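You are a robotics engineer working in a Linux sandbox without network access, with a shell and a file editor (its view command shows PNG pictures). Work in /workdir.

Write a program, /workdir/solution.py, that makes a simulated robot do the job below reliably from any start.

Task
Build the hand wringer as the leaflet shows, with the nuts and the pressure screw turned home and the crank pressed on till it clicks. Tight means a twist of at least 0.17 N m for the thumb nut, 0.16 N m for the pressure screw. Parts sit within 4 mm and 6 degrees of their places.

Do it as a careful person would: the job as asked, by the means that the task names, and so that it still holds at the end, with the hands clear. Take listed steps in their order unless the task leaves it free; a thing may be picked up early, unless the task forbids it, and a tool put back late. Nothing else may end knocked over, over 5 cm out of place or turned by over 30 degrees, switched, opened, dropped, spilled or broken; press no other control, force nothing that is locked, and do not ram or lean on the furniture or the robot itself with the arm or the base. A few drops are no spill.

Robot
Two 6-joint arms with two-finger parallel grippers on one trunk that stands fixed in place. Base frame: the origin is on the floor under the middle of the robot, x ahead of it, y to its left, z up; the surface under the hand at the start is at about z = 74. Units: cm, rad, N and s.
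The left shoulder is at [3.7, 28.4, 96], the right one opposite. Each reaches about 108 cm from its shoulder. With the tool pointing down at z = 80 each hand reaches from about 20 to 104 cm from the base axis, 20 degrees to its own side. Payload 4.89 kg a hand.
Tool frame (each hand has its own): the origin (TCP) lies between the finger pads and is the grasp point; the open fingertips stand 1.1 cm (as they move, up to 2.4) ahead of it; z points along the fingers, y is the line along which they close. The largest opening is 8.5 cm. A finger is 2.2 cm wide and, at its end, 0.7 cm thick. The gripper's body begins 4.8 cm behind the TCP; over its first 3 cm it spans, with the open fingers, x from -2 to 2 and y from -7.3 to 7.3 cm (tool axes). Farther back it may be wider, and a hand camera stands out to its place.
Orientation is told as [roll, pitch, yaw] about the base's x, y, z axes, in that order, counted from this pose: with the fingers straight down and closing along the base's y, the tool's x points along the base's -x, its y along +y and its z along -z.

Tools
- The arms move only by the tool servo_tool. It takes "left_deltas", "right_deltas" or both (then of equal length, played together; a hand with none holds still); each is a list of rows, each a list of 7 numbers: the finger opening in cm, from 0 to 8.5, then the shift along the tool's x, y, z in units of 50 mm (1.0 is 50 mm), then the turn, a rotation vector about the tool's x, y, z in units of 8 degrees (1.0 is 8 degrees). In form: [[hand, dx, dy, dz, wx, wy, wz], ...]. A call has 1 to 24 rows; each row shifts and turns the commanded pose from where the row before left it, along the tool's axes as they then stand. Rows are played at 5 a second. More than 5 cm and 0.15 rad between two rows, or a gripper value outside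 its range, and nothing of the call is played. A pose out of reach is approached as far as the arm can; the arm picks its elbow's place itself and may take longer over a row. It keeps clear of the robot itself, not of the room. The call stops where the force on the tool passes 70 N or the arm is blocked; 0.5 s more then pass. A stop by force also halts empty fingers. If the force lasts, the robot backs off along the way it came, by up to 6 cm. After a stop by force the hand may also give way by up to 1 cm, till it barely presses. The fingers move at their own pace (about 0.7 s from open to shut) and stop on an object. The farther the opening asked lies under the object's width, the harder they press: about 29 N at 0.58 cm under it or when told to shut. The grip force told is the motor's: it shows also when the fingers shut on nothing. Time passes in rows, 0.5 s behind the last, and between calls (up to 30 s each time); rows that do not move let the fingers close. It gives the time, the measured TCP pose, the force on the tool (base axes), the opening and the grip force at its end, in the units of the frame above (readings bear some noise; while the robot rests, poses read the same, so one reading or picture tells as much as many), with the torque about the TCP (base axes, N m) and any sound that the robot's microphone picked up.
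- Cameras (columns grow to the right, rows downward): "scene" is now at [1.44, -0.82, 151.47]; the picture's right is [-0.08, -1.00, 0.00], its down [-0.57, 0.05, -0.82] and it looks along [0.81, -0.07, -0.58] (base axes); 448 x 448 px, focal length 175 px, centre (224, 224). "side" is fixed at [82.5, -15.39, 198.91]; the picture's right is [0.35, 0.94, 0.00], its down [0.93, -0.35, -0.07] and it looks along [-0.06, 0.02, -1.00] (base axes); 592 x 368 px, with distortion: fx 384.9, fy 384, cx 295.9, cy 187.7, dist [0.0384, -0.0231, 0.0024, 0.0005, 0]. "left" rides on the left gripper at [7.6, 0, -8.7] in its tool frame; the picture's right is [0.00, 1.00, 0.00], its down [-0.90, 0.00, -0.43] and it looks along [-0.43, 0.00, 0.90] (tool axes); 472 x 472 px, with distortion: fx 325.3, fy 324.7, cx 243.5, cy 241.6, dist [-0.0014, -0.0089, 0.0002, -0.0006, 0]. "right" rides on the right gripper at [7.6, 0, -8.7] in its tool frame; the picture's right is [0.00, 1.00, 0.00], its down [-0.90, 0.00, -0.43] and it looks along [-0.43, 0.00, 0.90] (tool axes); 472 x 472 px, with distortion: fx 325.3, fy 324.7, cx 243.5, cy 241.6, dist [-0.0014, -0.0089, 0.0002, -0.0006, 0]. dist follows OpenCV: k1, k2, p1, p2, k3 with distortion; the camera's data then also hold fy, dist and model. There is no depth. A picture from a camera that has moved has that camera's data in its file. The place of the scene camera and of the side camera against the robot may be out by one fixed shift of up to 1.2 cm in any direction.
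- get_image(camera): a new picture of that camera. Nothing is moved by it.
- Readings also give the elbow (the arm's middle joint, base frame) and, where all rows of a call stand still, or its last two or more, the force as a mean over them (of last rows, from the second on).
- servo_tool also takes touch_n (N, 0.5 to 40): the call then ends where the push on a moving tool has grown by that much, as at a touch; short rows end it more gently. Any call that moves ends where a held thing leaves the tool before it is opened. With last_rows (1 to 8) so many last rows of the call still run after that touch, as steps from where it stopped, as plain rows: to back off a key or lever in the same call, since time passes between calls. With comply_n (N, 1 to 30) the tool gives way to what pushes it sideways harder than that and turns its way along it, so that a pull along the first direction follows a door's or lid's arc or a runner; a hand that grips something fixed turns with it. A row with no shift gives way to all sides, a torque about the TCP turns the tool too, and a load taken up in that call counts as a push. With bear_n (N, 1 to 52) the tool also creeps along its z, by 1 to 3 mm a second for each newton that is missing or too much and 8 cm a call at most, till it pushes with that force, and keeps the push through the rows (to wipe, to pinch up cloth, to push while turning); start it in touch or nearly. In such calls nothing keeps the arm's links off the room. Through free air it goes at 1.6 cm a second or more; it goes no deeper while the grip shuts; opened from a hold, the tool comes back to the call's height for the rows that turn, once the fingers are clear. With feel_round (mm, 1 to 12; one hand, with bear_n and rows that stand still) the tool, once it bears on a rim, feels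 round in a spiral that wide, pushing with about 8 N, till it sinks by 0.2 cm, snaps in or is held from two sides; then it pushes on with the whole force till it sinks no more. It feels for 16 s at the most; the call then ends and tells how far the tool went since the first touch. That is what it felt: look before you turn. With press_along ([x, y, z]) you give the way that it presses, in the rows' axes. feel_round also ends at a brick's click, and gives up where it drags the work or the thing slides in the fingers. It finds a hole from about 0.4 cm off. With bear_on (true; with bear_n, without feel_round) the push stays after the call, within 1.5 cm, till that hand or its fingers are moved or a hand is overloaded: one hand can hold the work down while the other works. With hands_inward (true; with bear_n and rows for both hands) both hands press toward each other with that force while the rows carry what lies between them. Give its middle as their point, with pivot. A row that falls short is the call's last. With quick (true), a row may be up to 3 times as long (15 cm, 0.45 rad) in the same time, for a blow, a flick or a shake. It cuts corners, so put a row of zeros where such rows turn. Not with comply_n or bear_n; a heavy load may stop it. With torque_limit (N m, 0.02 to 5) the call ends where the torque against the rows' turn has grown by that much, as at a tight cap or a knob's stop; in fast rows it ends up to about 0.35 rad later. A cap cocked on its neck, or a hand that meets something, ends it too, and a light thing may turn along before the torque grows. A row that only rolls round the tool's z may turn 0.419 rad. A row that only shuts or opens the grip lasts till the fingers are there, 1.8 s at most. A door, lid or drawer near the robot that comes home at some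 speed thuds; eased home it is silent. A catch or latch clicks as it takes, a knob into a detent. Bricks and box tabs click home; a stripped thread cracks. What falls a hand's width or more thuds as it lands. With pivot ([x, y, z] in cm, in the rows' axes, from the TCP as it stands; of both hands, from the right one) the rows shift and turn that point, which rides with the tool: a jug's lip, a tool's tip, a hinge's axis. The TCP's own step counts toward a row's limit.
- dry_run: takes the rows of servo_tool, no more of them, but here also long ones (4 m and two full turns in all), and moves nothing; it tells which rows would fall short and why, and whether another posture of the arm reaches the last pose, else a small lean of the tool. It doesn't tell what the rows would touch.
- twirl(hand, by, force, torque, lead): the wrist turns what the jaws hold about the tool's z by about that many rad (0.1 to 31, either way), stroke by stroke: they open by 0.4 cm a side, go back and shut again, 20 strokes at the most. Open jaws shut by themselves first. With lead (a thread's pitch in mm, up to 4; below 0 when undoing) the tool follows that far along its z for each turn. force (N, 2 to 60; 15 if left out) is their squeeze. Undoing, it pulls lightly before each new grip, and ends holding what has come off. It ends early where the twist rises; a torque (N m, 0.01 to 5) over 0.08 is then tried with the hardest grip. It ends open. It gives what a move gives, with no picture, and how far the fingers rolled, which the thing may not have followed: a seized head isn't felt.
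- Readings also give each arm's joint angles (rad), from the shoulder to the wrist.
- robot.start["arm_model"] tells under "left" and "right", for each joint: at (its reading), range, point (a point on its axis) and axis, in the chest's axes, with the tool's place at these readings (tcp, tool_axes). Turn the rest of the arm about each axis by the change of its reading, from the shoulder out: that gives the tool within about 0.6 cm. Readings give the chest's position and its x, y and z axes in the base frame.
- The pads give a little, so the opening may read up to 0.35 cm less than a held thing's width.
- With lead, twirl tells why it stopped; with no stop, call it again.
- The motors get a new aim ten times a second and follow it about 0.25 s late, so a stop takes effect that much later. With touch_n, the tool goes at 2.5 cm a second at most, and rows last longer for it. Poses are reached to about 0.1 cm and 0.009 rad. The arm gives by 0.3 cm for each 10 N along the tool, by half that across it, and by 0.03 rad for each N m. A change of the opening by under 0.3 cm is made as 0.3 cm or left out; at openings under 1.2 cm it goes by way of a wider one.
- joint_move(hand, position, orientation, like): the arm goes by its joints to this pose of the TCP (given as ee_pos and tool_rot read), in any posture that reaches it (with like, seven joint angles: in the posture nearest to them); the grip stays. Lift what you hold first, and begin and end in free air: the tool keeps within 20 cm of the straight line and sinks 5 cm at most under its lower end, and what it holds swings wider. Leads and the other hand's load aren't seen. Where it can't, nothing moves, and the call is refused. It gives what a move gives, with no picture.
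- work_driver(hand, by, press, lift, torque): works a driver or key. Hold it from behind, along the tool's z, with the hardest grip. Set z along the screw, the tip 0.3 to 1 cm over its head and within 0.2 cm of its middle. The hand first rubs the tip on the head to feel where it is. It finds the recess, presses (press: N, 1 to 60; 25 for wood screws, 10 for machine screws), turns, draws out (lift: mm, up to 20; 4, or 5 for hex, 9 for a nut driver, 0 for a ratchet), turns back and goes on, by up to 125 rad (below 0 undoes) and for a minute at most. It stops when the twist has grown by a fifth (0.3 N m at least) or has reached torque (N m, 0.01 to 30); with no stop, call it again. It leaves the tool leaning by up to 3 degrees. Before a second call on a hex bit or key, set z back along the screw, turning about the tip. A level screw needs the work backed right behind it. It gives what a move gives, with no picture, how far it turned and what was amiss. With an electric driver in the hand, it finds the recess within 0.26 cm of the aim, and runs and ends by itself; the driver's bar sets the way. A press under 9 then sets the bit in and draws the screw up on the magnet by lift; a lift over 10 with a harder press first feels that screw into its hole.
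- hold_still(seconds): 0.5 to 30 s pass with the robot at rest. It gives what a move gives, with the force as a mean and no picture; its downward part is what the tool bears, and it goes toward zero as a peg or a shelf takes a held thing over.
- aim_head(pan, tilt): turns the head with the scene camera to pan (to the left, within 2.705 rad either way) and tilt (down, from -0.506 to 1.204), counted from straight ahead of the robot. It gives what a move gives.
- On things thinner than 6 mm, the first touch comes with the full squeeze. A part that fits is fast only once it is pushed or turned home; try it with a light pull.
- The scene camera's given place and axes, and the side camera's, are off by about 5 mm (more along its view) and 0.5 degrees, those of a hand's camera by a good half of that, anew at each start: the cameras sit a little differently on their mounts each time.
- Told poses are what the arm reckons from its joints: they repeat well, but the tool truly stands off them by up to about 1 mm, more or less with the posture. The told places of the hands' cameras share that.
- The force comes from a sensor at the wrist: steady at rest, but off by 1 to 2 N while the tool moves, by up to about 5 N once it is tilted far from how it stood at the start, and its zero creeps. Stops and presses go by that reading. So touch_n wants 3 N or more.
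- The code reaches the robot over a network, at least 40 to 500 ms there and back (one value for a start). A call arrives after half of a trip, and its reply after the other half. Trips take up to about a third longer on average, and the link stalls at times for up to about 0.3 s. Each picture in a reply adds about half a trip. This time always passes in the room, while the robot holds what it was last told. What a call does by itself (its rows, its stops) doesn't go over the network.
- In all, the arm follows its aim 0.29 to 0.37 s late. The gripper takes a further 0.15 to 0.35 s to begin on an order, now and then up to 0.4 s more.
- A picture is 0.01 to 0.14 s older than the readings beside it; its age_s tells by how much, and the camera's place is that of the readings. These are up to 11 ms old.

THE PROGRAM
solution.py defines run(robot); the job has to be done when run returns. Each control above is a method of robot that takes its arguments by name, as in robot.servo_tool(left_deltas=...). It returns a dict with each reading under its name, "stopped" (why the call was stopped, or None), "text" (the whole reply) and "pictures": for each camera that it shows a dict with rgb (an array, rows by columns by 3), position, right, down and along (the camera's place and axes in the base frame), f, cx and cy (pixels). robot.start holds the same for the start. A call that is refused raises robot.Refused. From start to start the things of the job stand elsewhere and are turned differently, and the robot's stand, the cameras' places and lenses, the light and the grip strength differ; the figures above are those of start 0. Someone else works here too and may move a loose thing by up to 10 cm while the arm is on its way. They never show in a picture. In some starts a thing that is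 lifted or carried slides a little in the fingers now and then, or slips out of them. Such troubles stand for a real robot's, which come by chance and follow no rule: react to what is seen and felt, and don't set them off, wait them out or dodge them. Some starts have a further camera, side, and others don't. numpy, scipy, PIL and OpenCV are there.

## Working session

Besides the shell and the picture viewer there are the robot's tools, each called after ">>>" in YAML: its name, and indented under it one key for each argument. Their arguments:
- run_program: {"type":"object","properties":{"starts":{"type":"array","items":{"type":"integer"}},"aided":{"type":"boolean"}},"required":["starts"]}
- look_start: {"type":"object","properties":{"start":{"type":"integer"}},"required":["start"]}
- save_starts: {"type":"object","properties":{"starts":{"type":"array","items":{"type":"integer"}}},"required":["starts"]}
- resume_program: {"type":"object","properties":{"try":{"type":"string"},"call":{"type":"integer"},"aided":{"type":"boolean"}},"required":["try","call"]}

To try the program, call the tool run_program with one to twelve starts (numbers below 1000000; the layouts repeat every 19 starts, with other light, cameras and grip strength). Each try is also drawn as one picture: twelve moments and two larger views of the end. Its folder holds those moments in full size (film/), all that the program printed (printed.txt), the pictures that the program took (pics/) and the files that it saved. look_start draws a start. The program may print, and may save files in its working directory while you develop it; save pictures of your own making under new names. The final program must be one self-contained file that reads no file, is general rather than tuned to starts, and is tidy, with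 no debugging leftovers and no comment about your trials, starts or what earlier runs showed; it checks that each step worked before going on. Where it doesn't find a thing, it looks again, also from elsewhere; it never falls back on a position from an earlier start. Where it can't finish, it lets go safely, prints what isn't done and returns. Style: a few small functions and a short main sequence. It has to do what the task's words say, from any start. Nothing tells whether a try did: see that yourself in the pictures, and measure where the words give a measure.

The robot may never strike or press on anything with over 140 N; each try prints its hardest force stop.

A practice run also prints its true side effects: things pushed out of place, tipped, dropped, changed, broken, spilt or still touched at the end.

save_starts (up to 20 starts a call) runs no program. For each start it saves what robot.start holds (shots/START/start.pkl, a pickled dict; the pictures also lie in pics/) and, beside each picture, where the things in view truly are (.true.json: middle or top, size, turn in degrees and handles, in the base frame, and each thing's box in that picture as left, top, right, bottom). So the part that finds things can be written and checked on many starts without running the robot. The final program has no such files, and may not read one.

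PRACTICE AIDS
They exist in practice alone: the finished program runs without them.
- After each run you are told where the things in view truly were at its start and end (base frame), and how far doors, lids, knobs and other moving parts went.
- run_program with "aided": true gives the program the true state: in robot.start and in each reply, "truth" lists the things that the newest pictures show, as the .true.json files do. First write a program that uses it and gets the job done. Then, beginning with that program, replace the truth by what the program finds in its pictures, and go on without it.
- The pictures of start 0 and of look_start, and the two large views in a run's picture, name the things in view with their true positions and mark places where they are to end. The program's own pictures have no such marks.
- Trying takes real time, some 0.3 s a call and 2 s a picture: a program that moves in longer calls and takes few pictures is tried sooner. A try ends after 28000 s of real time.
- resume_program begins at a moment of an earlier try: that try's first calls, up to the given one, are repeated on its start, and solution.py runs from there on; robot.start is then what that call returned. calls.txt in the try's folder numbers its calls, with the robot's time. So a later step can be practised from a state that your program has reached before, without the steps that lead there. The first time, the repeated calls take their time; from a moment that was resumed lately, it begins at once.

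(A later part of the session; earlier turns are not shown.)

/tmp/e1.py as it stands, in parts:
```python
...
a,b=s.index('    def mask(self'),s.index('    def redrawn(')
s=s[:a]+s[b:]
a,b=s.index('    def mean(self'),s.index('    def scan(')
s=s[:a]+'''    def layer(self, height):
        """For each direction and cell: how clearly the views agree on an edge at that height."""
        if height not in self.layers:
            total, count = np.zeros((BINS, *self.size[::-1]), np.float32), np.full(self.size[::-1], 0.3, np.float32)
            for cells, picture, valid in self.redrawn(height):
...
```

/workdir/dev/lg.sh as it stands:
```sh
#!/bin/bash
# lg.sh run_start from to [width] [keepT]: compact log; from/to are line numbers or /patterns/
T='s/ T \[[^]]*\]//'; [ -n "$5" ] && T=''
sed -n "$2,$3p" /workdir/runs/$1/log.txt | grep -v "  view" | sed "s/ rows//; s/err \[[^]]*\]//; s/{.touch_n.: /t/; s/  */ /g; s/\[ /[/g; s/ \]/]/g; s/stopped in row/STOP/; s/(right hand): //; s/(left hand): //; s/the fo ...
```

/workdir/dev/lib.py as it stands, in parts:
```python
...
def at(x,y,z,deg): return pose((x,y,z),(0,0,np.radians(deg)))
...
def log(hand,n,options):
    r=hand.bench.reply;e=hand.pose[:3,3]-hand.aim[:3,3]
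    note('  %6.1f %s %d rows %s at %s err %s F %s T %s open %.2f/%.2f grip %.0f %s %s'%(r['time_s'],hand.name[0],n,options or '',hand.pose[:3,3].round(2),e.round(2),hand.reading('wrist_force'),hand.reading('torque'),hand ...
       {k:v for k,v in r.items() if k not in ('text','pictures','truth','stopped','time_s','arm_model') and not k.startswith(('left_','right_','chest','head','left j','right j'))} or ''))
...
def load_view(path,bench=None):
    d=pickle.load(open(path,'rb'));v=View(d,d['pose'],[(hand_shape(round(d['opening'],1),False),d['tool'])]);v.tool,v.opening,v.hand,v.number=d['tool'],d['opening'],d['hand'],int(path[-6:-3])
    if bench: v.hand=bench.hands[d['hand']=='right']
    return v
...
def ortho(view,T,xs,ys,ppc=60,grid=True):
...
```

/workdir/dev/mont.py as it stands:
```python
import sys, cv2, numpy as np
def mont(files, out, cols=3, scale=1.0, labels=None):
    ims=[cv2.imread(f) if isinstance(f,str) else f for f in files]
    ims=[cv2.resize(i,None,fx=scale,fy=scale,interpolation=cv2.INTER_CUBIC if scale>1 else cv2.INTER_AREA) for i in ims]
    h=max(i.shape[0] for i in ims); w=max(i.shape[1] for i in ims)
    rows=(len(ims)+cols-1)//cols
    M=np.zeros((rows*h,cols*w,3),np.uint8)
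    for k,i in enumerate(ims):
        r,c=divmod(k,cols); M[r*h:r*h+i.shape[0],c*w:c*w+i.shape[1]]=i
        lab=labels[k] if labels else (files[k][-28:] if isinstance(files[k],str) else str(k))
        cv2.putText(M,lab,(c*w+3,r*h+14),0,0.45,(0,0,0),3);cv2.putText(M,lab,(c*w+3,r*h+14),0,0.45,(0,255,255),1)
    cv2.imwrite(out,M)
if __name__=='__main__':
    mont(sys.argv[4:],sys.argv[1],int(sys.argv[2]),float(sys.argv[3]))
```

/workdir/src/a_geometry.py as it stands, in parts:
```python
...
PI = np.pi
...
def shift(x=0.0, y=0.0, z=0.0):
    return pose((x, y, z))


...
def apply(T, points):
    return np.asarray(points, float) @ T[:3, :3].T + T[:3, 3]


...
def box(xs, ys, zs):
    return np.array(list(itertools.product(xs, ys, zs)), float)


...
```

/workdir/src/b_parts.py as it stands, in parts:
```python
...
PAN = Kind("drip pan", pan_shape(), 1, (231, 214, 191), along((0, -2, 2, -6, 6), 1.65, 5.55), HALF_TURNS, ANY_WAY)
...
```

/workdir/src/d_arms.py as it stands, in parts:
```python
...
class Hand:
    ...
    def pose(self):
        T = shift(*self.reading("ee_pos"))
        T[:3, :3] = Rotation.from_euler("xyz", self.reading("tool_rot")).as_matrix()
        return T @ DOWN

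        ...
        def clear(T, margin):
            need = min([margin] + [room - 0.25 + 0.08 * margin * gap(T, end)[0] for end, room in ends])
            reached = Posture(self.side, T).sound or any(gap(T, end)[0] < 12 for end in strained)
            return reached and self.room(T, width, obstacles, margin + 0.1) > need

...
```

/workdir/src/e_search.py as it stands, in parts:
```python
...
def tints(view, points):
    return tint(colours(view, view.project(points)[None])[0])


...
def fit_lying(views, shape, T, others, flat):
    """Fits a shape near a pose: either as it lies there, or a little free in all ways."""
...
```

```bash
cd /workdir; for r in 25 27; do n=$(grep -n "^TROUBLE.*bearing" runs/032_start$r/log.txt | head -1 | cut -d: -f1); dev/lg.sh 032_start$r $((n-34)) $n 200 1; echo; done
```

```text
 285.1 r 3 at [47.5 -0.41 83.7] F [0.5 0.3 -1.] T [-0.06 0.07 0.] open 2.91/1.92 grip 28 
 290.7 r 24 at [88.61 -24.45 100.42] F [0.9 0.7 -0.9] T [-0.11 0.12 -0.01] open 2.91/1.92 grip 28 
 291.8 r 2 at [88.97 -24.34 99.11] F [0.3 0.2 -0.9] T [-0.04 0.03 -0.02] open 2.91/1.92 grip 28 
held bronze bearing ([-0.0, 0.02, 0.07, 0.0, 0.01, -0.0], (0.5)) ([-0.01, 0.02, 0.08, 0.0, 0.01, -0.0], (0.5)) 
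sight frame [-0.047 -0.089 0.052 -0.001 0.003 -0.] 0.51 418 [77.88 -24. 74.05] [0.2 0. 177.9] ends 0.46 186
 294.2 r 2 at [89.08 -24.38 97.7] F [0.3 0.3 -0.7] T [-0.05 0.05 0.] open 2.91/1.92 grip 29 
 296.1 r 6 t4} at [89.12 -24.39 96.05] F [0.3 0.3 -0.8] T [-0.04 0.05 0.] open 2.91/1.92 grip 29 
 298.7 r 8 t4} at [89.06 -24.37 95.42] F [0.7 0.3 0.4] T [-0.01 0.04 -0.02] open 2.91/1.92 grip 28 STOP 8 touch
brought bronze bearing 0 -0.03
bearing sank 0.0 29
 300.4 r 3 at [89.07 -24.37 95.42] F [0.9 0. 0.] T [0.01 0.11 0.] open 3.69/3.71 grip 0 
 302.3 r 2 t10} at [89.09 -24.48 98.41] F [0.9 0.2 -0.8] T [-0.05 0.12 -0.02] open 3.69/3.71 grip 0 
poke right [-11.2 1.24 10.43] [-180. -57.3 -90.] 2
 307.9 r 24 at [88.82 -25.38 102.76] F [-0.1 1.3 -1.4] T [-0.05 0.12 0.03] open 2.40/2.35 grip 0 
 311.2 r 13 at [89.1 -25.62 98.74] F [-0.1 1.9 -1.9] T [0.03 0.15 0.05] open 2.40/2.35 grip 0 
sight frame [-0.074 0.096 -0.005 0.004 0.002 -0.001] 0.45 247 [77.83 -23.86 74.02] [-1.000e-01 -0.000e+00 1.779e+02] ends 0.42 184
 314.2 r 5 t5} at [88.93 -25.58 96.59] F [0.1 1.8 -2.1] T [0.04 0.16 0.08] open 2.40/2.35 grip 0 
 315.3 r 2 at [88.91 -25.58 95.96] F [-2.3 0.2 4.8] T [0.08 0.13 0.04] open 2.40/2.35 grip 1 
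 press 11.52 [-2.4 -1.6 6.9]
 317.0 r 2 at [88.72 -25.57 95.54] F [-11. 1.5 16.9] T [0.27 0.33 0.06] open 2.13/2.35 grip 7 
 press 11.1 [-11.1 -0.3 19.]
 319.0 r 2 at [88.96 -25.44 95.01] F [-4.8 4.9 25.8] T [0.44 -0.15 0.07] open 2.88/2.35 grip 3 
 press 10.57 [-4.9 3.1 27.9]
 320.6 r 2 at [88.85 -25.51 95.] F [-10.5 3.4 45.] T [0.7 -0.15 0.11] open 2.64/2.35 grip 15 
 press 10.56 [-10.6 1.6 47.1]
 321.7 r 2 at [88.82 -25.54 94.96] F [-14.7 4.9 65.9] T [0.87 -0.22 0.14] open 2.64/2.35 grip 15 
 press 10.52 [-14.8 3.1 68.]
 323.5 r 6 at [88.77 -25.5 96.96] F [0. 2.2 -2.8] T [0.13 0.16 0.03] open 2.31/2.35 grip 0 STOP 6 the held thing left the tool; the commanded 
sight bronze bearing [-0.082 0.032 0.405 0.01 0.019 -0.056] 0.46 98 [88.97 -24.27 91.95] [-0.5 -1.1 174.7] ends 0.21 27
TRUTH [('wringer frame', [77.9, -23.9, 84.9], 178.0, 0), ('bronze bearing', [89.1, -24.3, 92.8], 178.0, 11), ('bronze bearing', [66.7, -23.5, 81.9], 178.0, 0)]
 325.9 r 2 at [88.92 -25.49 98.71] F [-0.1 2. -2.5] T [0.07 0.15 0.04] open 2.40/2.35 grip 0 
TROUBLE the bronze bearing doesn't come to rest where it should 325.9

 202.1 r 7 t6} at [46.13 -38.74 76.7] F [-0.3 -0.5 0.1] T [0.09 -0.05 0.] open 7.00/6.95 grip 0 
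 204.1 r 3 at [46.13 -38.75 76.72] F [-0.3 -0.6 0.] T [0.11 -0.05 0.] open 5.59/4.55 grip 38 
 205.8 r 4 at [46.11 -38.75 80.68] F [-0.1 -0.9 -1.] T [0.15 -0.01 -0.02] open 5.59/4.55 grip 37 
 213.0 r 24 at [49.93 -36.21 102.94] F [-0.2 -0.3 -1.3] T [0.03 -0.03 0.01] open 5.59/4.55 grip 38 
 218.7 r 24 at [71.65 -22.17 101.95] F [-0.5 -0.5 -0.9] T [0.08 -0.05 -0.01] open 5.59/4.55 grip 37 
 223.0 r 17 at [71.77 -22.19 82.98] F [-0.3 -0.3 -0.8] T [0.06 -0.04 0.] open 5.59/4.55 grip 38 
held drip pan ([-0.04, 0.01, 0.17, -0.01, 0.0, -0.0], (0.62)) ([-0.04, 0.01, 0.17, -0.01, 0.0, -0.0], (0.62)) 
sight frame [-0.143 0.044 -0.062 0.001 -0.003 -0.] 0.5 211 [71.61 -22.1 73.99] [0. 0.3 -176.8] ends 0.37 113
 226.2 r 2 at [71.59 -22.12 81.49] F [-0.4 -0.4 -0.7] T [0.07 -0.06 0.02] open 5.59/4.55 grip 37 
 228.9 r 9 t4} at [71.56 -22.1 79.07] F [-0.5 -0.2 -0.6] T [0.03 -0.08 -0.01] open 5.59/4.55 grip 37 
 231.5 r 8 t4} at [71.6 -22.04 78.58] F [-0.1 -0.7 -0.3] T [0.1 0. 0.] open 5.59/4.55 grip 38 STOP 8 touch
brought drip pan 0 0.03
 233.4 r 3 at [71.61 -22.04 78.58] F [-0.3 -0.6 0.2] T [0.08 -0.03 -0.01] open 6.39/6.39 grip 0 
 235.9 r 3 t10} at [71.55 -22.03 82.57] F [0. -0.6 -0.2] T [0.09 0. -0.02] open 6.39/6.39 grip 0 
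TRUTH [('wringer frame', [71.6, -22.2, 84.9], -177.0, 0), ('drip pan', [71.7, -22.1, 76.5], -177.0, 0)]
sight frame [-0.107 0.024 -0.048 0.001 -0.002 -0.] 0.48 352 [71.58 -22.1 73.97] [0. 0.4 -176.8] ends 0.42 177
sight drip pan [-0.016 0.094 -0.002 -0.001 0.011 0.003] 0.79 276 [71.6 -22.01 75.54] [1.000e-01 -3.000e-01 -1.766e+02] ends 0.82 71
=== saved 4 time 237.2
===== 4 bronze bearing cpu 30
carry bronze bearing left -0.2 [0. 0. 1.2] [60.31 -22.41 95.46] [179.7 11.5 93.1]
 243.8 r 24 at [71.35 -21.98 109.95] F [-0.3 -0.5 0.1] T [0.06 -0.03 -0.03] open 6.39/6.39 grip 0 
 249.5 r 24 at [53.15 -44.04 109.83] F [0.1 -0.4 -0.1] T [0.05 0.02 -0.03] open 6.39/6.39 grip 0 
 253.7 r 16 at [41.8 -57.89 109.83] F [-0.2 -0.7 -0.2] T [0.1 -0.04 0.] open 6.39/6.39 grip 0 
 258.9 l 22 at [66.4 -4.17 84.14] F [-0.6 1.3 -0.5] T [-0.18 -0.04 -0.01] open 4.28/4.32 grip 0 
sight bronze bearing [-0.123 0.025 0.002 -0. -0. -0.002] 0.45 121 [66.54 -4.22 73.93] [0. 0. -118.6] ends 0.49 50
 263.6 l 9 t6} at [66.32 -4.11 79.96] F [-0.2 0.9 -0.3] T [-0.12 -0.01 0.02] open 4.28/4.32 grip 0 
sight bronze bearing [0.044 -0.05 0.002 0. 0. -0.001] 0.5 137 [66.58 -4.27 73.93] [-0. 0. -118.7] ends 0.48 62
 267.6 l 7 t6} at [66.29 -4.08 76.85] F [-0.2 0.9 0.1] T [-0.1 0.02 0.02] open 4.28/4.32 grip 0 
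 269.7 l 3 at [66.3 -4.08 76.87] F [-0.4 1. 0.6] T [-0.05 0.06 0.02] open 2.92/1.92 grip 41 
 271.4 l 4 at [66.29 -4.1 80.81] F [-0.4 0.8 -0.8] T [-0.12 -0.02 -0.01] open 1.89/1.92 grip 0 STOP 4 the held thing left the tool; the commanded p 
TROUBLE the bronze bearing slipped out of the fingers 271.4
```

```bash
cd /workdir; grep -h -o "stopped in row [0-9]* ([a-z]* hand): [a-z ]*" runs/03*/log.txt | sed 's/.*hand): //' | sort | uniq -c; grep -B3 -A6 "^hollow" runs/03*/log.txt | grep -v " rows \|tool-vs" | cut -c1-230; cat /tmp/svy.txt
```

```text
      1 the force on the tool changed by as much as 
    211 the force on the tool changed by as much as  
    103 the force on the tool changed by as much as w 
      7 the force on the tool passed its limit at 
     20 the held thing left the tool
      9 the torque grew by the amount asked
runs/032_start26/log.txt-close look True 0.78 430 [ 61.08 -30.3   73.89] [0.1 0.1 1.9] like 0.98 True [(np.float64(0.66), 277, [-0.0, -0.0, -1.0]), (np.float64(0.79), 429, [-0.0, 0.0, 1.0]), (np.float64(0.56), 274, [-0.0, 0.0, -1.
runs/032_start26/log.txt:hollow 0.16
runs/032_start26/log.txt-found drip pan [ 61.08 -30.3   73.89] [0.1 0.1 1.9]
runs/032_start26/log.txt-carry drip pan right 0 [0.   0.   1.65] [74.27  2.22 78.41] [-180.     0.   -87.7]
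runs/032_start26/log.txt-sight drip pan [ 0.018 -0.061 -0.038 -0.     0.001 -0.001] 0.84 210 [ 61.1  -30.36  73.85] [0.1 0.2 1.8] ends 0.86 52
--
runs/032_start26/log.txt-close look True 0.69 423 [74.18  2.12 75.49] [  0.2  -0.1 -87.3] like 0.87 True [(np.float64(0.72), 394, [0.0, 0.0, 1.0]), (np.float64(0.7), 271, [0.0, -0.0, -1.0]), (np.float64(0.69), 423, [0.0, 0.0, 1.0]
runs/032_start26/log.txt:hollow 0.09
runs/032_start26/log.txt-found drip pan [74.18  2.12 75.49] [  0.2  -0.1 -87.3]
runs/032_start26/log.txt-=== saved 4 time 366.8
runs/032_start26/log.txt-===== 4 bronze bearing cpu 92
runs/032_start26/log.txt-carry bronze bearing right 0 [0.  0.  1.2] [74.71 -8.95 95.37] [-180.     0.  -177.7]
--
runs/032_start29/log.txt-close look True 0.63 426 [ 72.57 -38.47  73.87] [ 0.  -0.1 -3.6] like 0.98 True [(np.float64(0.6), 273, [-0.0, 0.0, -1.0]), (np.float64(0.64), 426, [-0.0, -0.0, 1.0]), (np.float64(0.6), 273, [-0.0, 0.0, -1
runs/032_start29/log.txt:hollow 0.08
runs/032_start29/log.txt-found drip pan [ 72.56 -38.47  75.67] [-1.8e+02 -1.0e-01 -3.6e+00]
runs/032_start29/log.txt-handover drip pan right (array([0.  , 0.  , 1.65]), array([0., 1., 0.]), 5.55) 0.2 (array([0.  , 0.  , 1.65]), array([0., 1., 0.]), 5.55) 0.2 [ 56. -20.  96.] [ 46.5  80.1 172.8]
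runs/032_start29/log.txt-sight drip pan [-0.173 -0.147 -0.032  0.    -0.001 -0.003] 0.75 105 [ 72.39 -38.62  75.64] [-1.8e+02 -1.0e-01 -3.8e+00] ends 0.83 26
--
runs/032_start34/log.txt-close look True 0.1 240 [99.   -9.37 79.62] [-180.    0.  -18.] like 0.5 True []
runs/032_start34/log.txt:hollow 0.02
runs/032_start34/log.txt-close look True 0.23 247 [ 77.47 -13.17  76.82] [90.   0.  87.1] like 0.01 True []
--
runs/032_start34/log.txt-close look False 0.27 248 [103.92 -42.15  80.76] [153.1 -19.5 118.5] like 0.65 True [(np.float64(0.27), 248, [0.3, 0.4, -0.8]), (np.float64(0.27), 247, [-0.3, -0.4, -0.8])]
runs/032_start34/log.txt:hollow 0.23
024_start0 (0.51, '[ 94. -14.  74.] [0.  0.  0.2]')  [1.03 0.99 0.93] [1.14 1.08 1.03] [] MISS [] [(0.42, 'middle bearing'), (0.43, 'frame')] cpu 30
024_start1 (0.67, '[73.8  1.  74. ] [0.  0.  0.2]')  [1.09 1.03 0.96] [1.1  1.05 0.98] [] MISS [] [(0.38, 'middle bearing'), (0.39, 'frame')] cpu 33
024_start10 (0.51, '[93.8 -8.8 74. ] [ 0.   0.  -0.1]')  [1.06 1.01 0.97] [1.12 1.08 1.06] [] MISS [] [(0.37, 'bronze bearing'), (0.38, 'drive roller')] cpu 31
024_start3 (0.56, '[ 88.6 -19.   74. ] [ 0.   0.  -0.1]')  [1.2  1.18 1.17] [1.12 1.11 1.1 ] [] MISS [] [(0.45, 'bronze bearing'), (0.45, 'thrust cup')] cpu 30
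```

```bash
cd /workdir; grep -n "found drip pan\|TROUBLE.*pan\|handover\|stopover drip" runs/0{26,29,30,31}*/log.txt | grep -v "found drip pan.*\[ *-\?0\.[0-9]* *-\?0\.[0-9]* " | cut -c1-200 | head -40
```

```text
runs/026_start1/log.txt:76:found drip pan 0.59 [ 48.96 -28.83  73.8 ] [ 0.000e+00  1.000e-01 -1.742e+02]
runs/026_start1/log.txt:111:TROUBLE the fingers touched something on the way to the drip pan 199.9
runs/026_start6/log.txt:109:TROUBLE the fingers touched something on the way to the drip pan 205.8
runs/026_start6/log.txt:134:TROUBLE the drip pan slipped out of the fingers 260.4
runs/026_start6/log.txt:145:found drip pan 0.72 [ 77.96 -23.69  77.25] [-180.    -0.   177.7]
runs/026_start6/log.txt:146:TROUBLE no hand can get the drip pan to a better place 282.1
runs/029_start3/log.txt:73:found drip pan 0.71 [ 66.16 -46.63  74.03] [1.0e-01 1.0e-01 1.7e+02]
runs/031_start16/log.txt:75:found drip pan [ 60.32 -40.23  73.9 ] [-0.000e+00  1.000e-01 -1.738e+02]
runs/031_start16/log.txt:503:handover leaf spring right (array([0., 0., 2.]), array([0., 1., 0.]), 2.6) 0 (array([3.4, 0. , 2. ]), array([0., 1., 0.]), 2.6) 0 [56. 20. 96.] [ 82.9  57.3 119.2]
runs/031_start16/log.txt:526:handover leaf spring right (array([0., 0., 2.]), array([0., 1., 0.]), 2.6) 0 (array([3.4, 0. , 2. ]), array([0., 1., 0.]), 2.6) 0 [56. 20. 96.] [ 82.9  57.3 119.2]
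runs/031_start16/log.txt:549:handover leaf spring right (array([0., 0., 2.]), array([0., 1., 0.]), 2.6) 0 (array([3.4, 0. , 2. ]), array([0., 1., 0.]), 2.6) 0 [56. 20. 96.] [-78.7 -17.6 -36.3]
runs/031_start17/log.txt:198:found drip pan [ 70.56 -42.97  78.2 ] [-1.028e+02 -1.000e-01  2.600e+00]
runs/031_start17/log.txt:289:TROUBLE no grip takes the drip pan to its place 513.2
runs/031_start17/log.txt:383:TROUBLE no grip takes the drip pan to its place 720.5
runs/031_start17/log.txt:477:TROUBLE no grip takes the drip pan to its place 929.0
runs/031_start2/log.txt:122:handover leaf spring right (array([0., 0., 2.]), array([0., 1., 0.]), 2.6) -0.4 (array([-3.4,  0. ,  2. ]), array([0., 1., 0.]), 2.6) 0 [56. 20. 96.] [ 67.1  10.8 -48. ]
runs/031_start2/log.txt:178:handover leaf spring right (array([3.4, 0. , 2. ]), array([0., 1., 0.]), 2.6) 0 (array([0., 0., 2.]), array([0., 1., 0.]), 2.6) -0.2 [56. 20. 96.] [-99.8  26.  -67.2]
runs/031_start3/log.txt:75:found drip pan [ 66.16 -46.65  74.02] [1.0e-01 0.0e+00 1.7e+02]
runs/031_start3/log.txt:122:handover drip pan right (array([-2.  ,  0.  ,  1.65]), array([0., 1., 0.]), 5.55) 0 (array([2.  , 0.  , 1.65]), array([0., 1., 0.]), 5.55) 0 [56. 20. 96.] [   2.6   83.5 -1
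runs/031_start4/log.txt:206:stopover drip pan right (0, 0) [ 61.61 -46.48  73.94] [0.  0.  3.4] -> [ 63.92 -68.92  74.  ] [ 0.  0. 45.]
runs/031_start5/log.txt:207:found drip pan [ 57.89 -40.39  74.47] [   9.6   -0.7 -175. ]
runs/031_start7/log.txt:79:found drip pan [ 56.3  -27.16  73.93] [ 0.00e+00  1.00e-01 -1.78e+02]
runs/031_start8/log.txt:122:handover leaf spring left (array([1.7, 0. , 2. ]), array([0., 1., 0.]), 2.6) 0.2 (array([-1.7,  0. ,  2. ]), array([0., 1., 0.]), 2.6) -0.4 [56. 20. 96.] [-96.6  -4.9  -6.9
runs/031_start8/log.txt:147:handover leaf spring left (array([1.7, 0. , 2. ]), array([0., 1., 0.]), 2.6) 0.2 (array([-1.7,  0. ,  2. ]), array([0., 1., 0.]), 2.6) -0.4 [56. 20. 96.] [-96.6  -4.9  -6.9
runs/031_start8/log.txt:211:handover leaf spring left (array([0., 0., 2.]), array([0., 1., 0.]), 2.6) 0 (array([-3.4,  0. ,  2. ]), array([0., 1., 0.]), 2.6) 0 [56. 20. 96.] [ 34.5 -79.1  -3.5]
runs/031_start8/log.txt:243:handover leaf spring left (array([0., 0., 2.]), array([0., 1., 0.]), 2.6) 0 (array([-3.4,  0. ,  2. ]), array([0., 1., 0.]), 2.6) 0 [56. 20. 96.] [ 34.5 -79.1  -3.5]
runs/031_start8/log.txt:275:handover leaf spring left (array([-3.4,  0. ,  2. ]), array([0., 1., 0.]), 2.6) 0 (array([0., 0., 2.]), array([0., 1., 0.]), 2.6) -0.2 [56. 20. 96.] [ 67.1  10.8 -48. ]
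runs/031_start9/log.txt:122:handover drip pan right (array([2.  , 0.  , 1.65]), array([0., 1., 0.]), 5.55) 0 (array([-2.  ,  0.  ,  1.65]), array([0., 1., 0.]), 5.55) 0 [ 56. -20.  96.] [-105.1  -13.5
runs/031_start9/log.txt:210:handover bridge left (array([3.2, 0. , 1. ]), array([0., 1., 0.]), 2.8) 0 (array([0. , 0. , 1.1]), array([0., 1., 0.]), 3.6) 0 [ 56. -20.  96.] [ 11.8 -68.  -90.4]
runs/031_start9/log.txt:265:handover bridge right (array([3.2, 0. , 1. ]), array([0., 1., 0.]), 2.8) 0 (array([0. , 0. , 1.1]), array([0., 1., 0.]), 3.6) 0 [ 56. -20.  96.] [ 11.8 -68.  -90.4]
```

```bash
cd /workdir; for r in 031_start3 031_start9; do grep -n "view\|pan" runs/$r/log.txt | sed -n '31,70p' | cut -c1-150 | sed 's/tool-vs.*//' | tr '\n' '|' | sed 's/  */ /g'; echo; done; sed -n 134,146p runs/026_start6/log.txt | cut -c1-120 | grep -v rows
```

```text
75:found drip pan [ 66.16 -46.65 74.02] [1.0e-01 0.0e+00 1.7e+02]|119:===== 2 begin drip pan cpu 31|122:handover drip pan right (array([-2. , 0. , 1.65]), array([0., 1., 0.]), 5.55) 0 (array([2. , 0. , 1.65]), array([0., 1., 0.]), 5.55) 0 [56. |124: view 31 right |125:sight drip pan [ 0.138 0.126 -0.099 -0. 0.001 0.002] 0.84 226 [ 66.3 -46.52 73.92] [ 1.000e-01 -0.000e+00 1.701e+02] ends 0.81 55|127: view 32 right |128:sight drip pan [-0.015 0.013 -0.011 -0. -0. 0. ] 0.69 254 [ 66.28 -46.51 73.91] [ 1.000e-01 -0.000e+00 1.701e+02] ends 0.71 31|134: view 33 right |135:held drip pan ([-0.05, -0.02, -0.01, 0.0, 0.0, -0.0], np.float64(0.53)) ([0.09, -0.02, -0.0, 0.0, 0.0, -0.0], np.float64(0.52)) |137: view 34 left |138:sight drip pan [ 0.3 0.269 0.368 -0.001 0.004 -0.003] 0.79 121 [56.04 20.23 96.27] [ 3.2 83.2 -141.3] ends 0.7 15|146: view 35 left |147:held drip pan ([-0.13, -0.04, 0.28, -0.0, -0.0, -0.0], np.float64(0.74)) ([-0.21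, -0.04, 0.31, -0.0, 0.0, -0.0], np.float64(0.76)) |152: view 36 left |153:TEST laid 2 drip pan [86.78 28.97 75.8 ] [180. 0. 0.] [86.8 29. 74.9] truth [([87.1, 29.1, 74.9], -180.0, 180)]|157: view 37 left |159: view 38 left |161: view 39 left |163: view 40 left |165:guesses drip pan [(np.float64(0.64), '[87.13 28.9 75.81] [ 177.7 0.6 -179.8]'), (np.float64(0.42), '[80.11 44.42 76.94] [ 79.3 -1.4 -179.8]|167: view 41 left |169: view 42 left |171:found drip pan [87.11 29.01 73.76] [-0. -0. 0.2]|172:TEST refound drip pan [87.11 29.01 73.76] [-0. -0. 0.2] [87.1 29. 74.7] truth [([87.1, 29.1, 74.9], -180.0, 180)]|182: view 43 left |184: view 44 left |186: view 45 left |188: view 46 left |192: view 47 left |194: view 48 left |205: view 49 left |208: view 50 left |218: view 51 left |220: view 52 left |222: view 53 left |224: view 54 left |228: view 55 left |230: view 56 left |242: view 57 right |245: view 58 right |
75:found drip pan [ 53.37 -24.73 73.91] [-0. 0. 10.1]|119:===== 2 begin drip pan cpu 34|122:handover drip pan right (array([2. , 0. , 1.65]), array([0., 1., 0.]), 5.55) 0 (array([-2. , 0. , 1.65]), array([0., 1., 0.]), 5.55) 0 [ 56.|124: view 31 right |125:sight drip pan [-0.049 0.058 -0.042 -0. 0.001 -0. ] 0.83 229 [ 53.32 -24.68 73.87] [-0. 0.1 10.1] ends 0.81 55|127: view 32 right |128:sight drip pan [0.023 0.005 0.007 0. 0. 0.001] 0.66 252 [ 53.34 -24.67 73.87] [-0. 0.1 10.2] ends 0.76 32|134: view 33 right |135:held drip pan ([0.02, 0.06, 0.06, -0.0, -0.01, 0.0], np.float64(0.39)) ([0.14, -0.04, -0.33, 0.01, 0.01, -0.0], np.float64(0.43)) |137: view 34 left |138:sight drip pan [-0.191 0.279 0.165 -0.003 -0.003 -0.029] 0.59 145 [ 55.83 -19.73 96.01] [-105.2 -13.4 -140.3] ends 0.43 53|147: view 35 left |148:held drip pan ([0.1, -0.0, 0.22, -0.0, 0.02, -0.0], np.float64(0.49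)) ([0.11, -0.0, 0.22, -0.0, 0.02, -0.0], np.float64(0.49)) |153: view 36 left |154:TEST laid 2 drip pan [ 54.88 -26.13 75.8 ] [180. 0. 0.] [ 54.9 -26.1 74.9] truth [([54.9, -26.2, 74.9], -180.0, 180)]|160: view 37 right |162: view 38 right |164: view 39 right |166: view 40 right |171: view 41 left |174: view 42 right |177:guesses drip pan [(np.float64(0.53), '[ 54.91 -26.45 75.81] [176.3 0.8 179.9]'), (np.float64(0.42), '[ 66.38 -35.86 76.72] [138.7 0. 180. ]|179: view 43 right |181: view 44 right |183:found drip pan [ 54.95 -26.31 73.64] [ 0. 0. -179.9]|184:TEST refound drip pan [ 54.95 -26.31 73.64] [ 0. 0. -179.9] [ 55. -26.3 74.5] truth [([54.9, -26.2, 74.9], -180.0, 180)]|187:carry drip pan right 0 [0. 0. 1.65] [ 54.88 -26.13 76.86] [180. -0. 180.]|189: view 45 right |190:sight drip pan [-0.024 0.012 0.005 -0. -0. 0. ] 0.46 213 [ 54.93 -26.3 73.65] [ 0. 0. -179.9] ends 0.46 53|192: view 46 right |193:sight drip pan [ 0.037 0.005 0.026 0. 0. -0. ] 0.42 285 [ 54.97 -26.3 73.68] [ 0. 0. -179.9] ends 0.33 73|198: view 47 right |199:held drip pan ([-0.07, 0.12, -0.04, -0.0, 0.01, 0.0], np.float64(0.32)) ([-0.03, -0.02, 0.44, -0.0, -0.0, 0.0], np.float64(0.35)) |204: view 48 right |205:TEST laid 0 drip pan [ 54.88 -26.13 74. ] [ 0. 0. 180.] [ 54.9 -26.1 74.9] truth [([54.8, -26.2, 74.9], 179.0, 180)]|213: view 49 left |216: view 50 left |223: view 51 left |226: view 52 right |236: view 53 right |
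TROUBLE the drip pan slipped out of the fingers 260.4
  view 38 right tool-vs-reading [-0.05   0.033 -0.007] [-0.0003 -0.001   0.0004]
  view 39 right tool-vs-reading [-0.004  0.013  0.009] [ 0.     -0.0005 -0.0008]
  view 40 right tool-vs-reading [-0.004  0.022  0.008] [ 0.0001 -0.001  -0.0009]
  view 41 right tool-vs-reading [-0.024  0.021  0.04 ] [-0.0012  0.0001 -0.001 ]
found thumb nut 0.57 [71.74 -6.83 73.98] [ -0.    0.  -96.2]
found crank 0.43 [ 64.01 -36.12  75.09] [-90.    0.    1.4]
found drip pan 0.72 [ 77.96 -23.69  77.25] [-180.    -0.   177.7]
TROUBLE no hand can get the drip pan to a better place 282.1
```

```bash
cd /workdir; cat > /tmp/p.py <<'E'
exec(open('/workdir/dev/lib.py').read())
import re
def last_views(run,pat):
    L=open('runs/%s/log.txt'%run).read().splitlines();out=[]
    for i,l in enumerate(L):
        if l.startswith(pat): out.append(([int(x.split()[1]) for x in L[:i] if x.startswith('  view')][-2:],L[i+1]))
    return out
print(last_views('032_start29','hollow'),last_views('032_start26','hollow'))
cases=[('031_start3',(41,42),pose((87.1,29.05,74),0*Z)),('031_start9',(43,44),pose((54.95,-26.3,74),0*Z)),
('032_start29',last_views('032_start29','hollow')[0][0],at(72.57,-38.47,73.87,-3.6)),('032_start26',last_views('032_start26','hollow')[1][0],at(74.18,2.12,75.49,-87.3))]
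rows=[]
for run,ns,T in cases:
    r=[]
    for n in ns:
        v=load_view('runs/%s/views/%03d.pk'%(run,n))
        r.append(ortho(v,T@shift(z=1.8),(-10,10),(-5,5),22,False))
    rows.append(np.hstack(r))
cv2.imwrite('/tmp/a.png',np.vstack(rows))
E
python3 /tmp/p.py
```

```text
[([66, 67], 'found drip pan [ 72.56 -38.47  75.67] [-1.8e+02 -1.0e-01 -3.6e+00]')] [([38, 39], 'found drip pan [ 61.08 -30.3   73.89] [0.1 0.1 1.9]'), ([46, 47], 'found drip pan [74.18  2.12 75.49] [  0.2  -0.1 -87.3]')]
```

View /tmp/a.png

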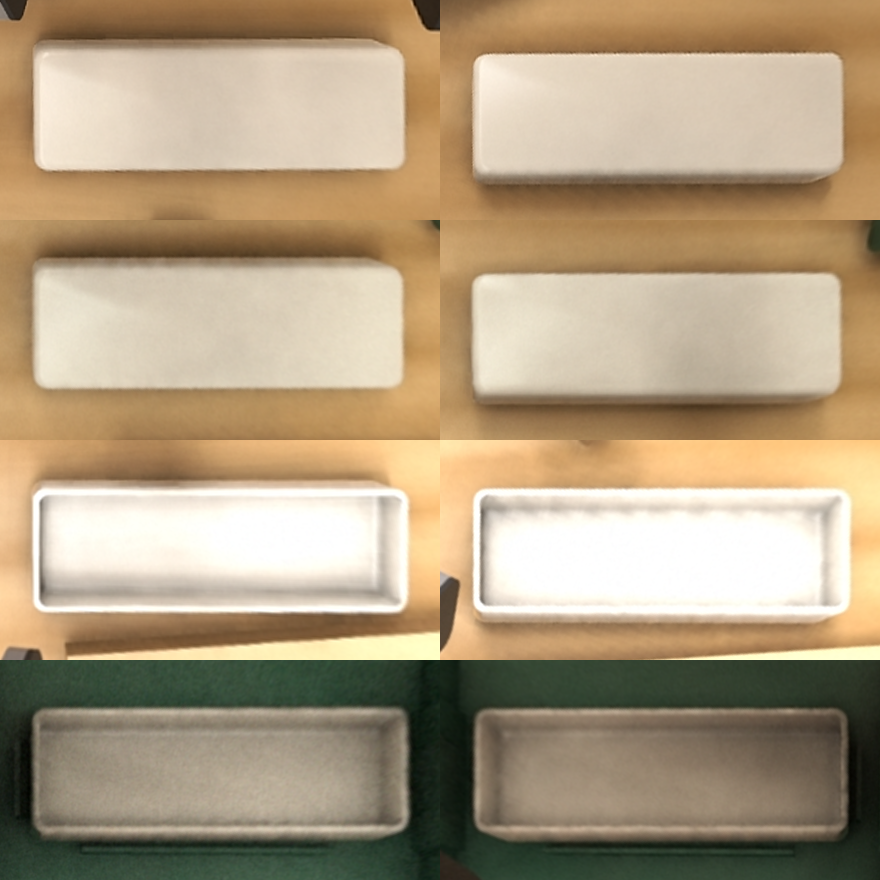

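```bash
cd /workdir; cat > /tmp/p.py <<'E'
exec(open('/workdir/dev/lib.py').read())
import re,types
def measures(views,T):
    def light(a,b):
        pts=np.vstack([box(np.linspace(-7,7,29),(-b,b),(0,)),box((-a,a),np.linspace(-1.5,1.5,13),(0,))])
        pts=apply(T,pts+PAN.shape.high[2]*(T[2,2]>0)*Z)
        return np.concatenate([np.where(v.clear(pts),tints(v,pts)[:,0],np.nan) for v in views])
    band=light(7.95,2.25)
    return [round(float(np.nanmean(light(a,b)-band)),2) for a,b in ((8.33,2.63),(7.0,1.0))]
H=types.SimpleNamespace(gain=1)
def lv(run,n):
    v=load_view('runs/%s/views/%03d.pk'%(run,n));v.hand=H;return v
cases=[('031_start3',(41,42),pose((87.1,29.05,74),0*Z)),('031_start9',(43,44),pose((54.95,-26.3,74),0*Z)),('031_start9',(45,46),pose((54.95,-26.3,74),0*Z)),
('032_start29',(66,67),at(72.57,-38.47,73.87,-3.6)),('032_start26',(46,47),at(74.18,2.12,75.49,-87.3)),('032_start26',(38,39),at(61.08,-30.3,73.89,1.9))]
for d in sorted(glob.glob('runs/032*')):
    L=open(d+'/log.txt').read().splitlines()
    for i,l in enumerate(L):
        if l.startswith('sight drip pan'):
            n=[int(x.split()[1]) for x in L[:i] if x.startswith('  view')][-1];g=[np.array(x.split(),float) for x in re.findall(r'\[([^\]]*)\]',l)]
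            if abs(g[2][0])<5: cases.append((d[5:],(n,),at(*g[1],g[2][2])));break
for run,ns,T in cases:
    V=[lv(run,n) for n in ns];out=[]
    for P in T,T@pose((0,0,1.8),PI*X):
        for flat in True,False:
            f=fit_lying(V,PAN.shape,P,[],flat);out.append((round(float(f.score),2),measures(V,f.pose)))
    print(run,ns,out)
E
python3 /tmp/p.py; cat /tmp/svy.txt | cut -c1-220
```

```text
031_start3 (41, 42) [(0.33, [-0.19, 0.0]), (0.48, [-0.04, 0.0]), (0.49, [-0.08, 0.0]), (0.58, [-0.09, 0.0])]
031_start9 (43, 44) [(0.33, [-0.17, 0.01]), (0.46, [-0.04, 0.01]), (0.47, [-0.09, 0.01]), (0.57, [-0.09, 0.01])]
031_start9 (45, 46) [(0.3, [-0.09, -0.02]), (0.37, [-0.09, -0.02]), (0.49, [-0.08, -0.02]), (0.65, [-0.07, -0.02])]
032_start29 (66, 67) [(0.64, [0.14, 0.11]), (0.64, [0.13, 0.11]), (0.54, [-0.01, 0.09]), (0.59, [0.01, 0.05])]
032_start26 (46, 47) [(0.69, [0.23, 0.11]), (0.71, [0.23, 0.11]), (0.66, [0.02, 0.06]), (0.7, [-0.01, 0.04])]
032_start26 (38, 39) [(0.78, [0.28, 0.18]), (0.79, [0.29, 0.18]), (0.58, [0.02, 0.13]), (0.63, [0.03, 0.07])]
032_start19 (32,) [(0.87, [0.44, 0.36]), (0.87, [0.44, 0.36]), (0.77, [0.27, 0.34]), (0.83, [0.25, 0.33])]
032_start21 (32,) [(0.8, [0.58, 0.42]), (0.8, [0.58, 0.42]), (0.83, [0.33, 0.43]), (0.85, [0.32, 0.43])]
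032_start25 (32,) [(0.84, [0.49, 0.36]), (0.84, [0.49, 0.36]), (0.82, [0.3, 0.36]), (0.84, [0.3, 0.36])]
032_start26 (32,) [(0.84, [0.44, 0.32]), (0.84, [0.44, 0.32]), (0.72, [0.1, 0.2]), (0.81, [0.31, 0.31])]
032_start27 (32,) [(0.85, [0.44, 0.31]), (0.85, [0.44, 0.31]), (0.78, [0.24, 0.3]), (0.82, [0.21, 0.3])]
032_start29 (60,) [(0.85, [0.42, 0.32]), (0.85, [0.42, 0.32]), (0.76, [0.25, 0.28]), (0.8, [0.14, 0.23])]
032_start30 (32,) [(0.87, [0.41, 0.29]), (0.87, [0.41, 0.29]), (0.8, [0.29, 0.3]), (0.84, [0.28, 0.29])]
032_start33 (32,) [(0.74, [0.38, 0.27]), (0.74, [0.38, 0.27]), (0.72, [0.19, 0.2]), (0.8, [0.18, 0.19])]
032_start35 (32,) [(0.87, [0.44, 0.31]), (0.87, [0.44, 0.31]), (0.81, [0.29, 0.32]), (0.83, [0.29, 0.32])]
032_start36 (32,) [(0.82, [0.42, 0.31]), (0.82, [0.41, 0.31]), (0.77, [0.29, 0.33]), (0.8, [0.29, 0.33])]
032_start37 (32,) [(0.87, [0.45, 0.32]), (0.87, [0.45, 0.32]), (0.79, [0.3, 0.34]), (0.85, [0.3, 0.34])]
024_start0 (0.51, '[ 94. -14.  74.] [0.  0.  0.2]')  [1.03 0.99 0.93] [1.14 1.08 1.03] [] MISS [] [(0.42, 'middle bearing'), (0.43, 'frame')] cpu 30
024_start1 (0.67, '[73.8  1.  74. ] [0.  0.  0.2]')  [1.09 1.03 0.96] [1.1  1.05 0.98] [] MISS [] [(0.38, 'middle bearing'), (0.39, 'frame')] cpu 33
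024_start10 (0.51, '[93.8 -8.8 74. ] [ 0.   0.  -0.1]')  [1.06 1.01 0.97] [1.12 1.08 1.06] [] MISS [] [(0.37, 'bronze bearing'), (0.38, 'drive roller')] cpu 31
024_start3 (0.56, '[ 88.6 -19.   74. ] [ 0.   0.  -0.1]')  [1.2  1.18 1.17] [1.12 1.11 1.1 ] [] MISS [] [(0.45, 'bronze bearing'), (0.45, 'thrust cup')] cpu 30
024_start4 (0.57, '[ 88.8 -19.   74. ] [ 0.   0.  -0.1]')  [1.14 1.17 1.21] [1.16 1.08 1.06] [] MISS [] [(0.37, 'thumb nut'), (0.41, 'drive roller')] cpu 28
024_start5 (0.66, '[74. -9. 74.] [0.  0.  0.2]')  [1.22 1.17 1.2 ] [1.04 1.04 1.06] [] MISS [] [(0.37, 'thumb nut'), (0.39, 'drive roller')] cpu 29
024_start6 (0.67, '[ 73.8 -19.   74. ] [ 0.   0.  -0.1]')  [1.1  1.07 1.08] [1.08 1.06 1.07] [] MISS [] [(0.45, 'crank'), (0.48, 'thumb nut')] cpu 31
```

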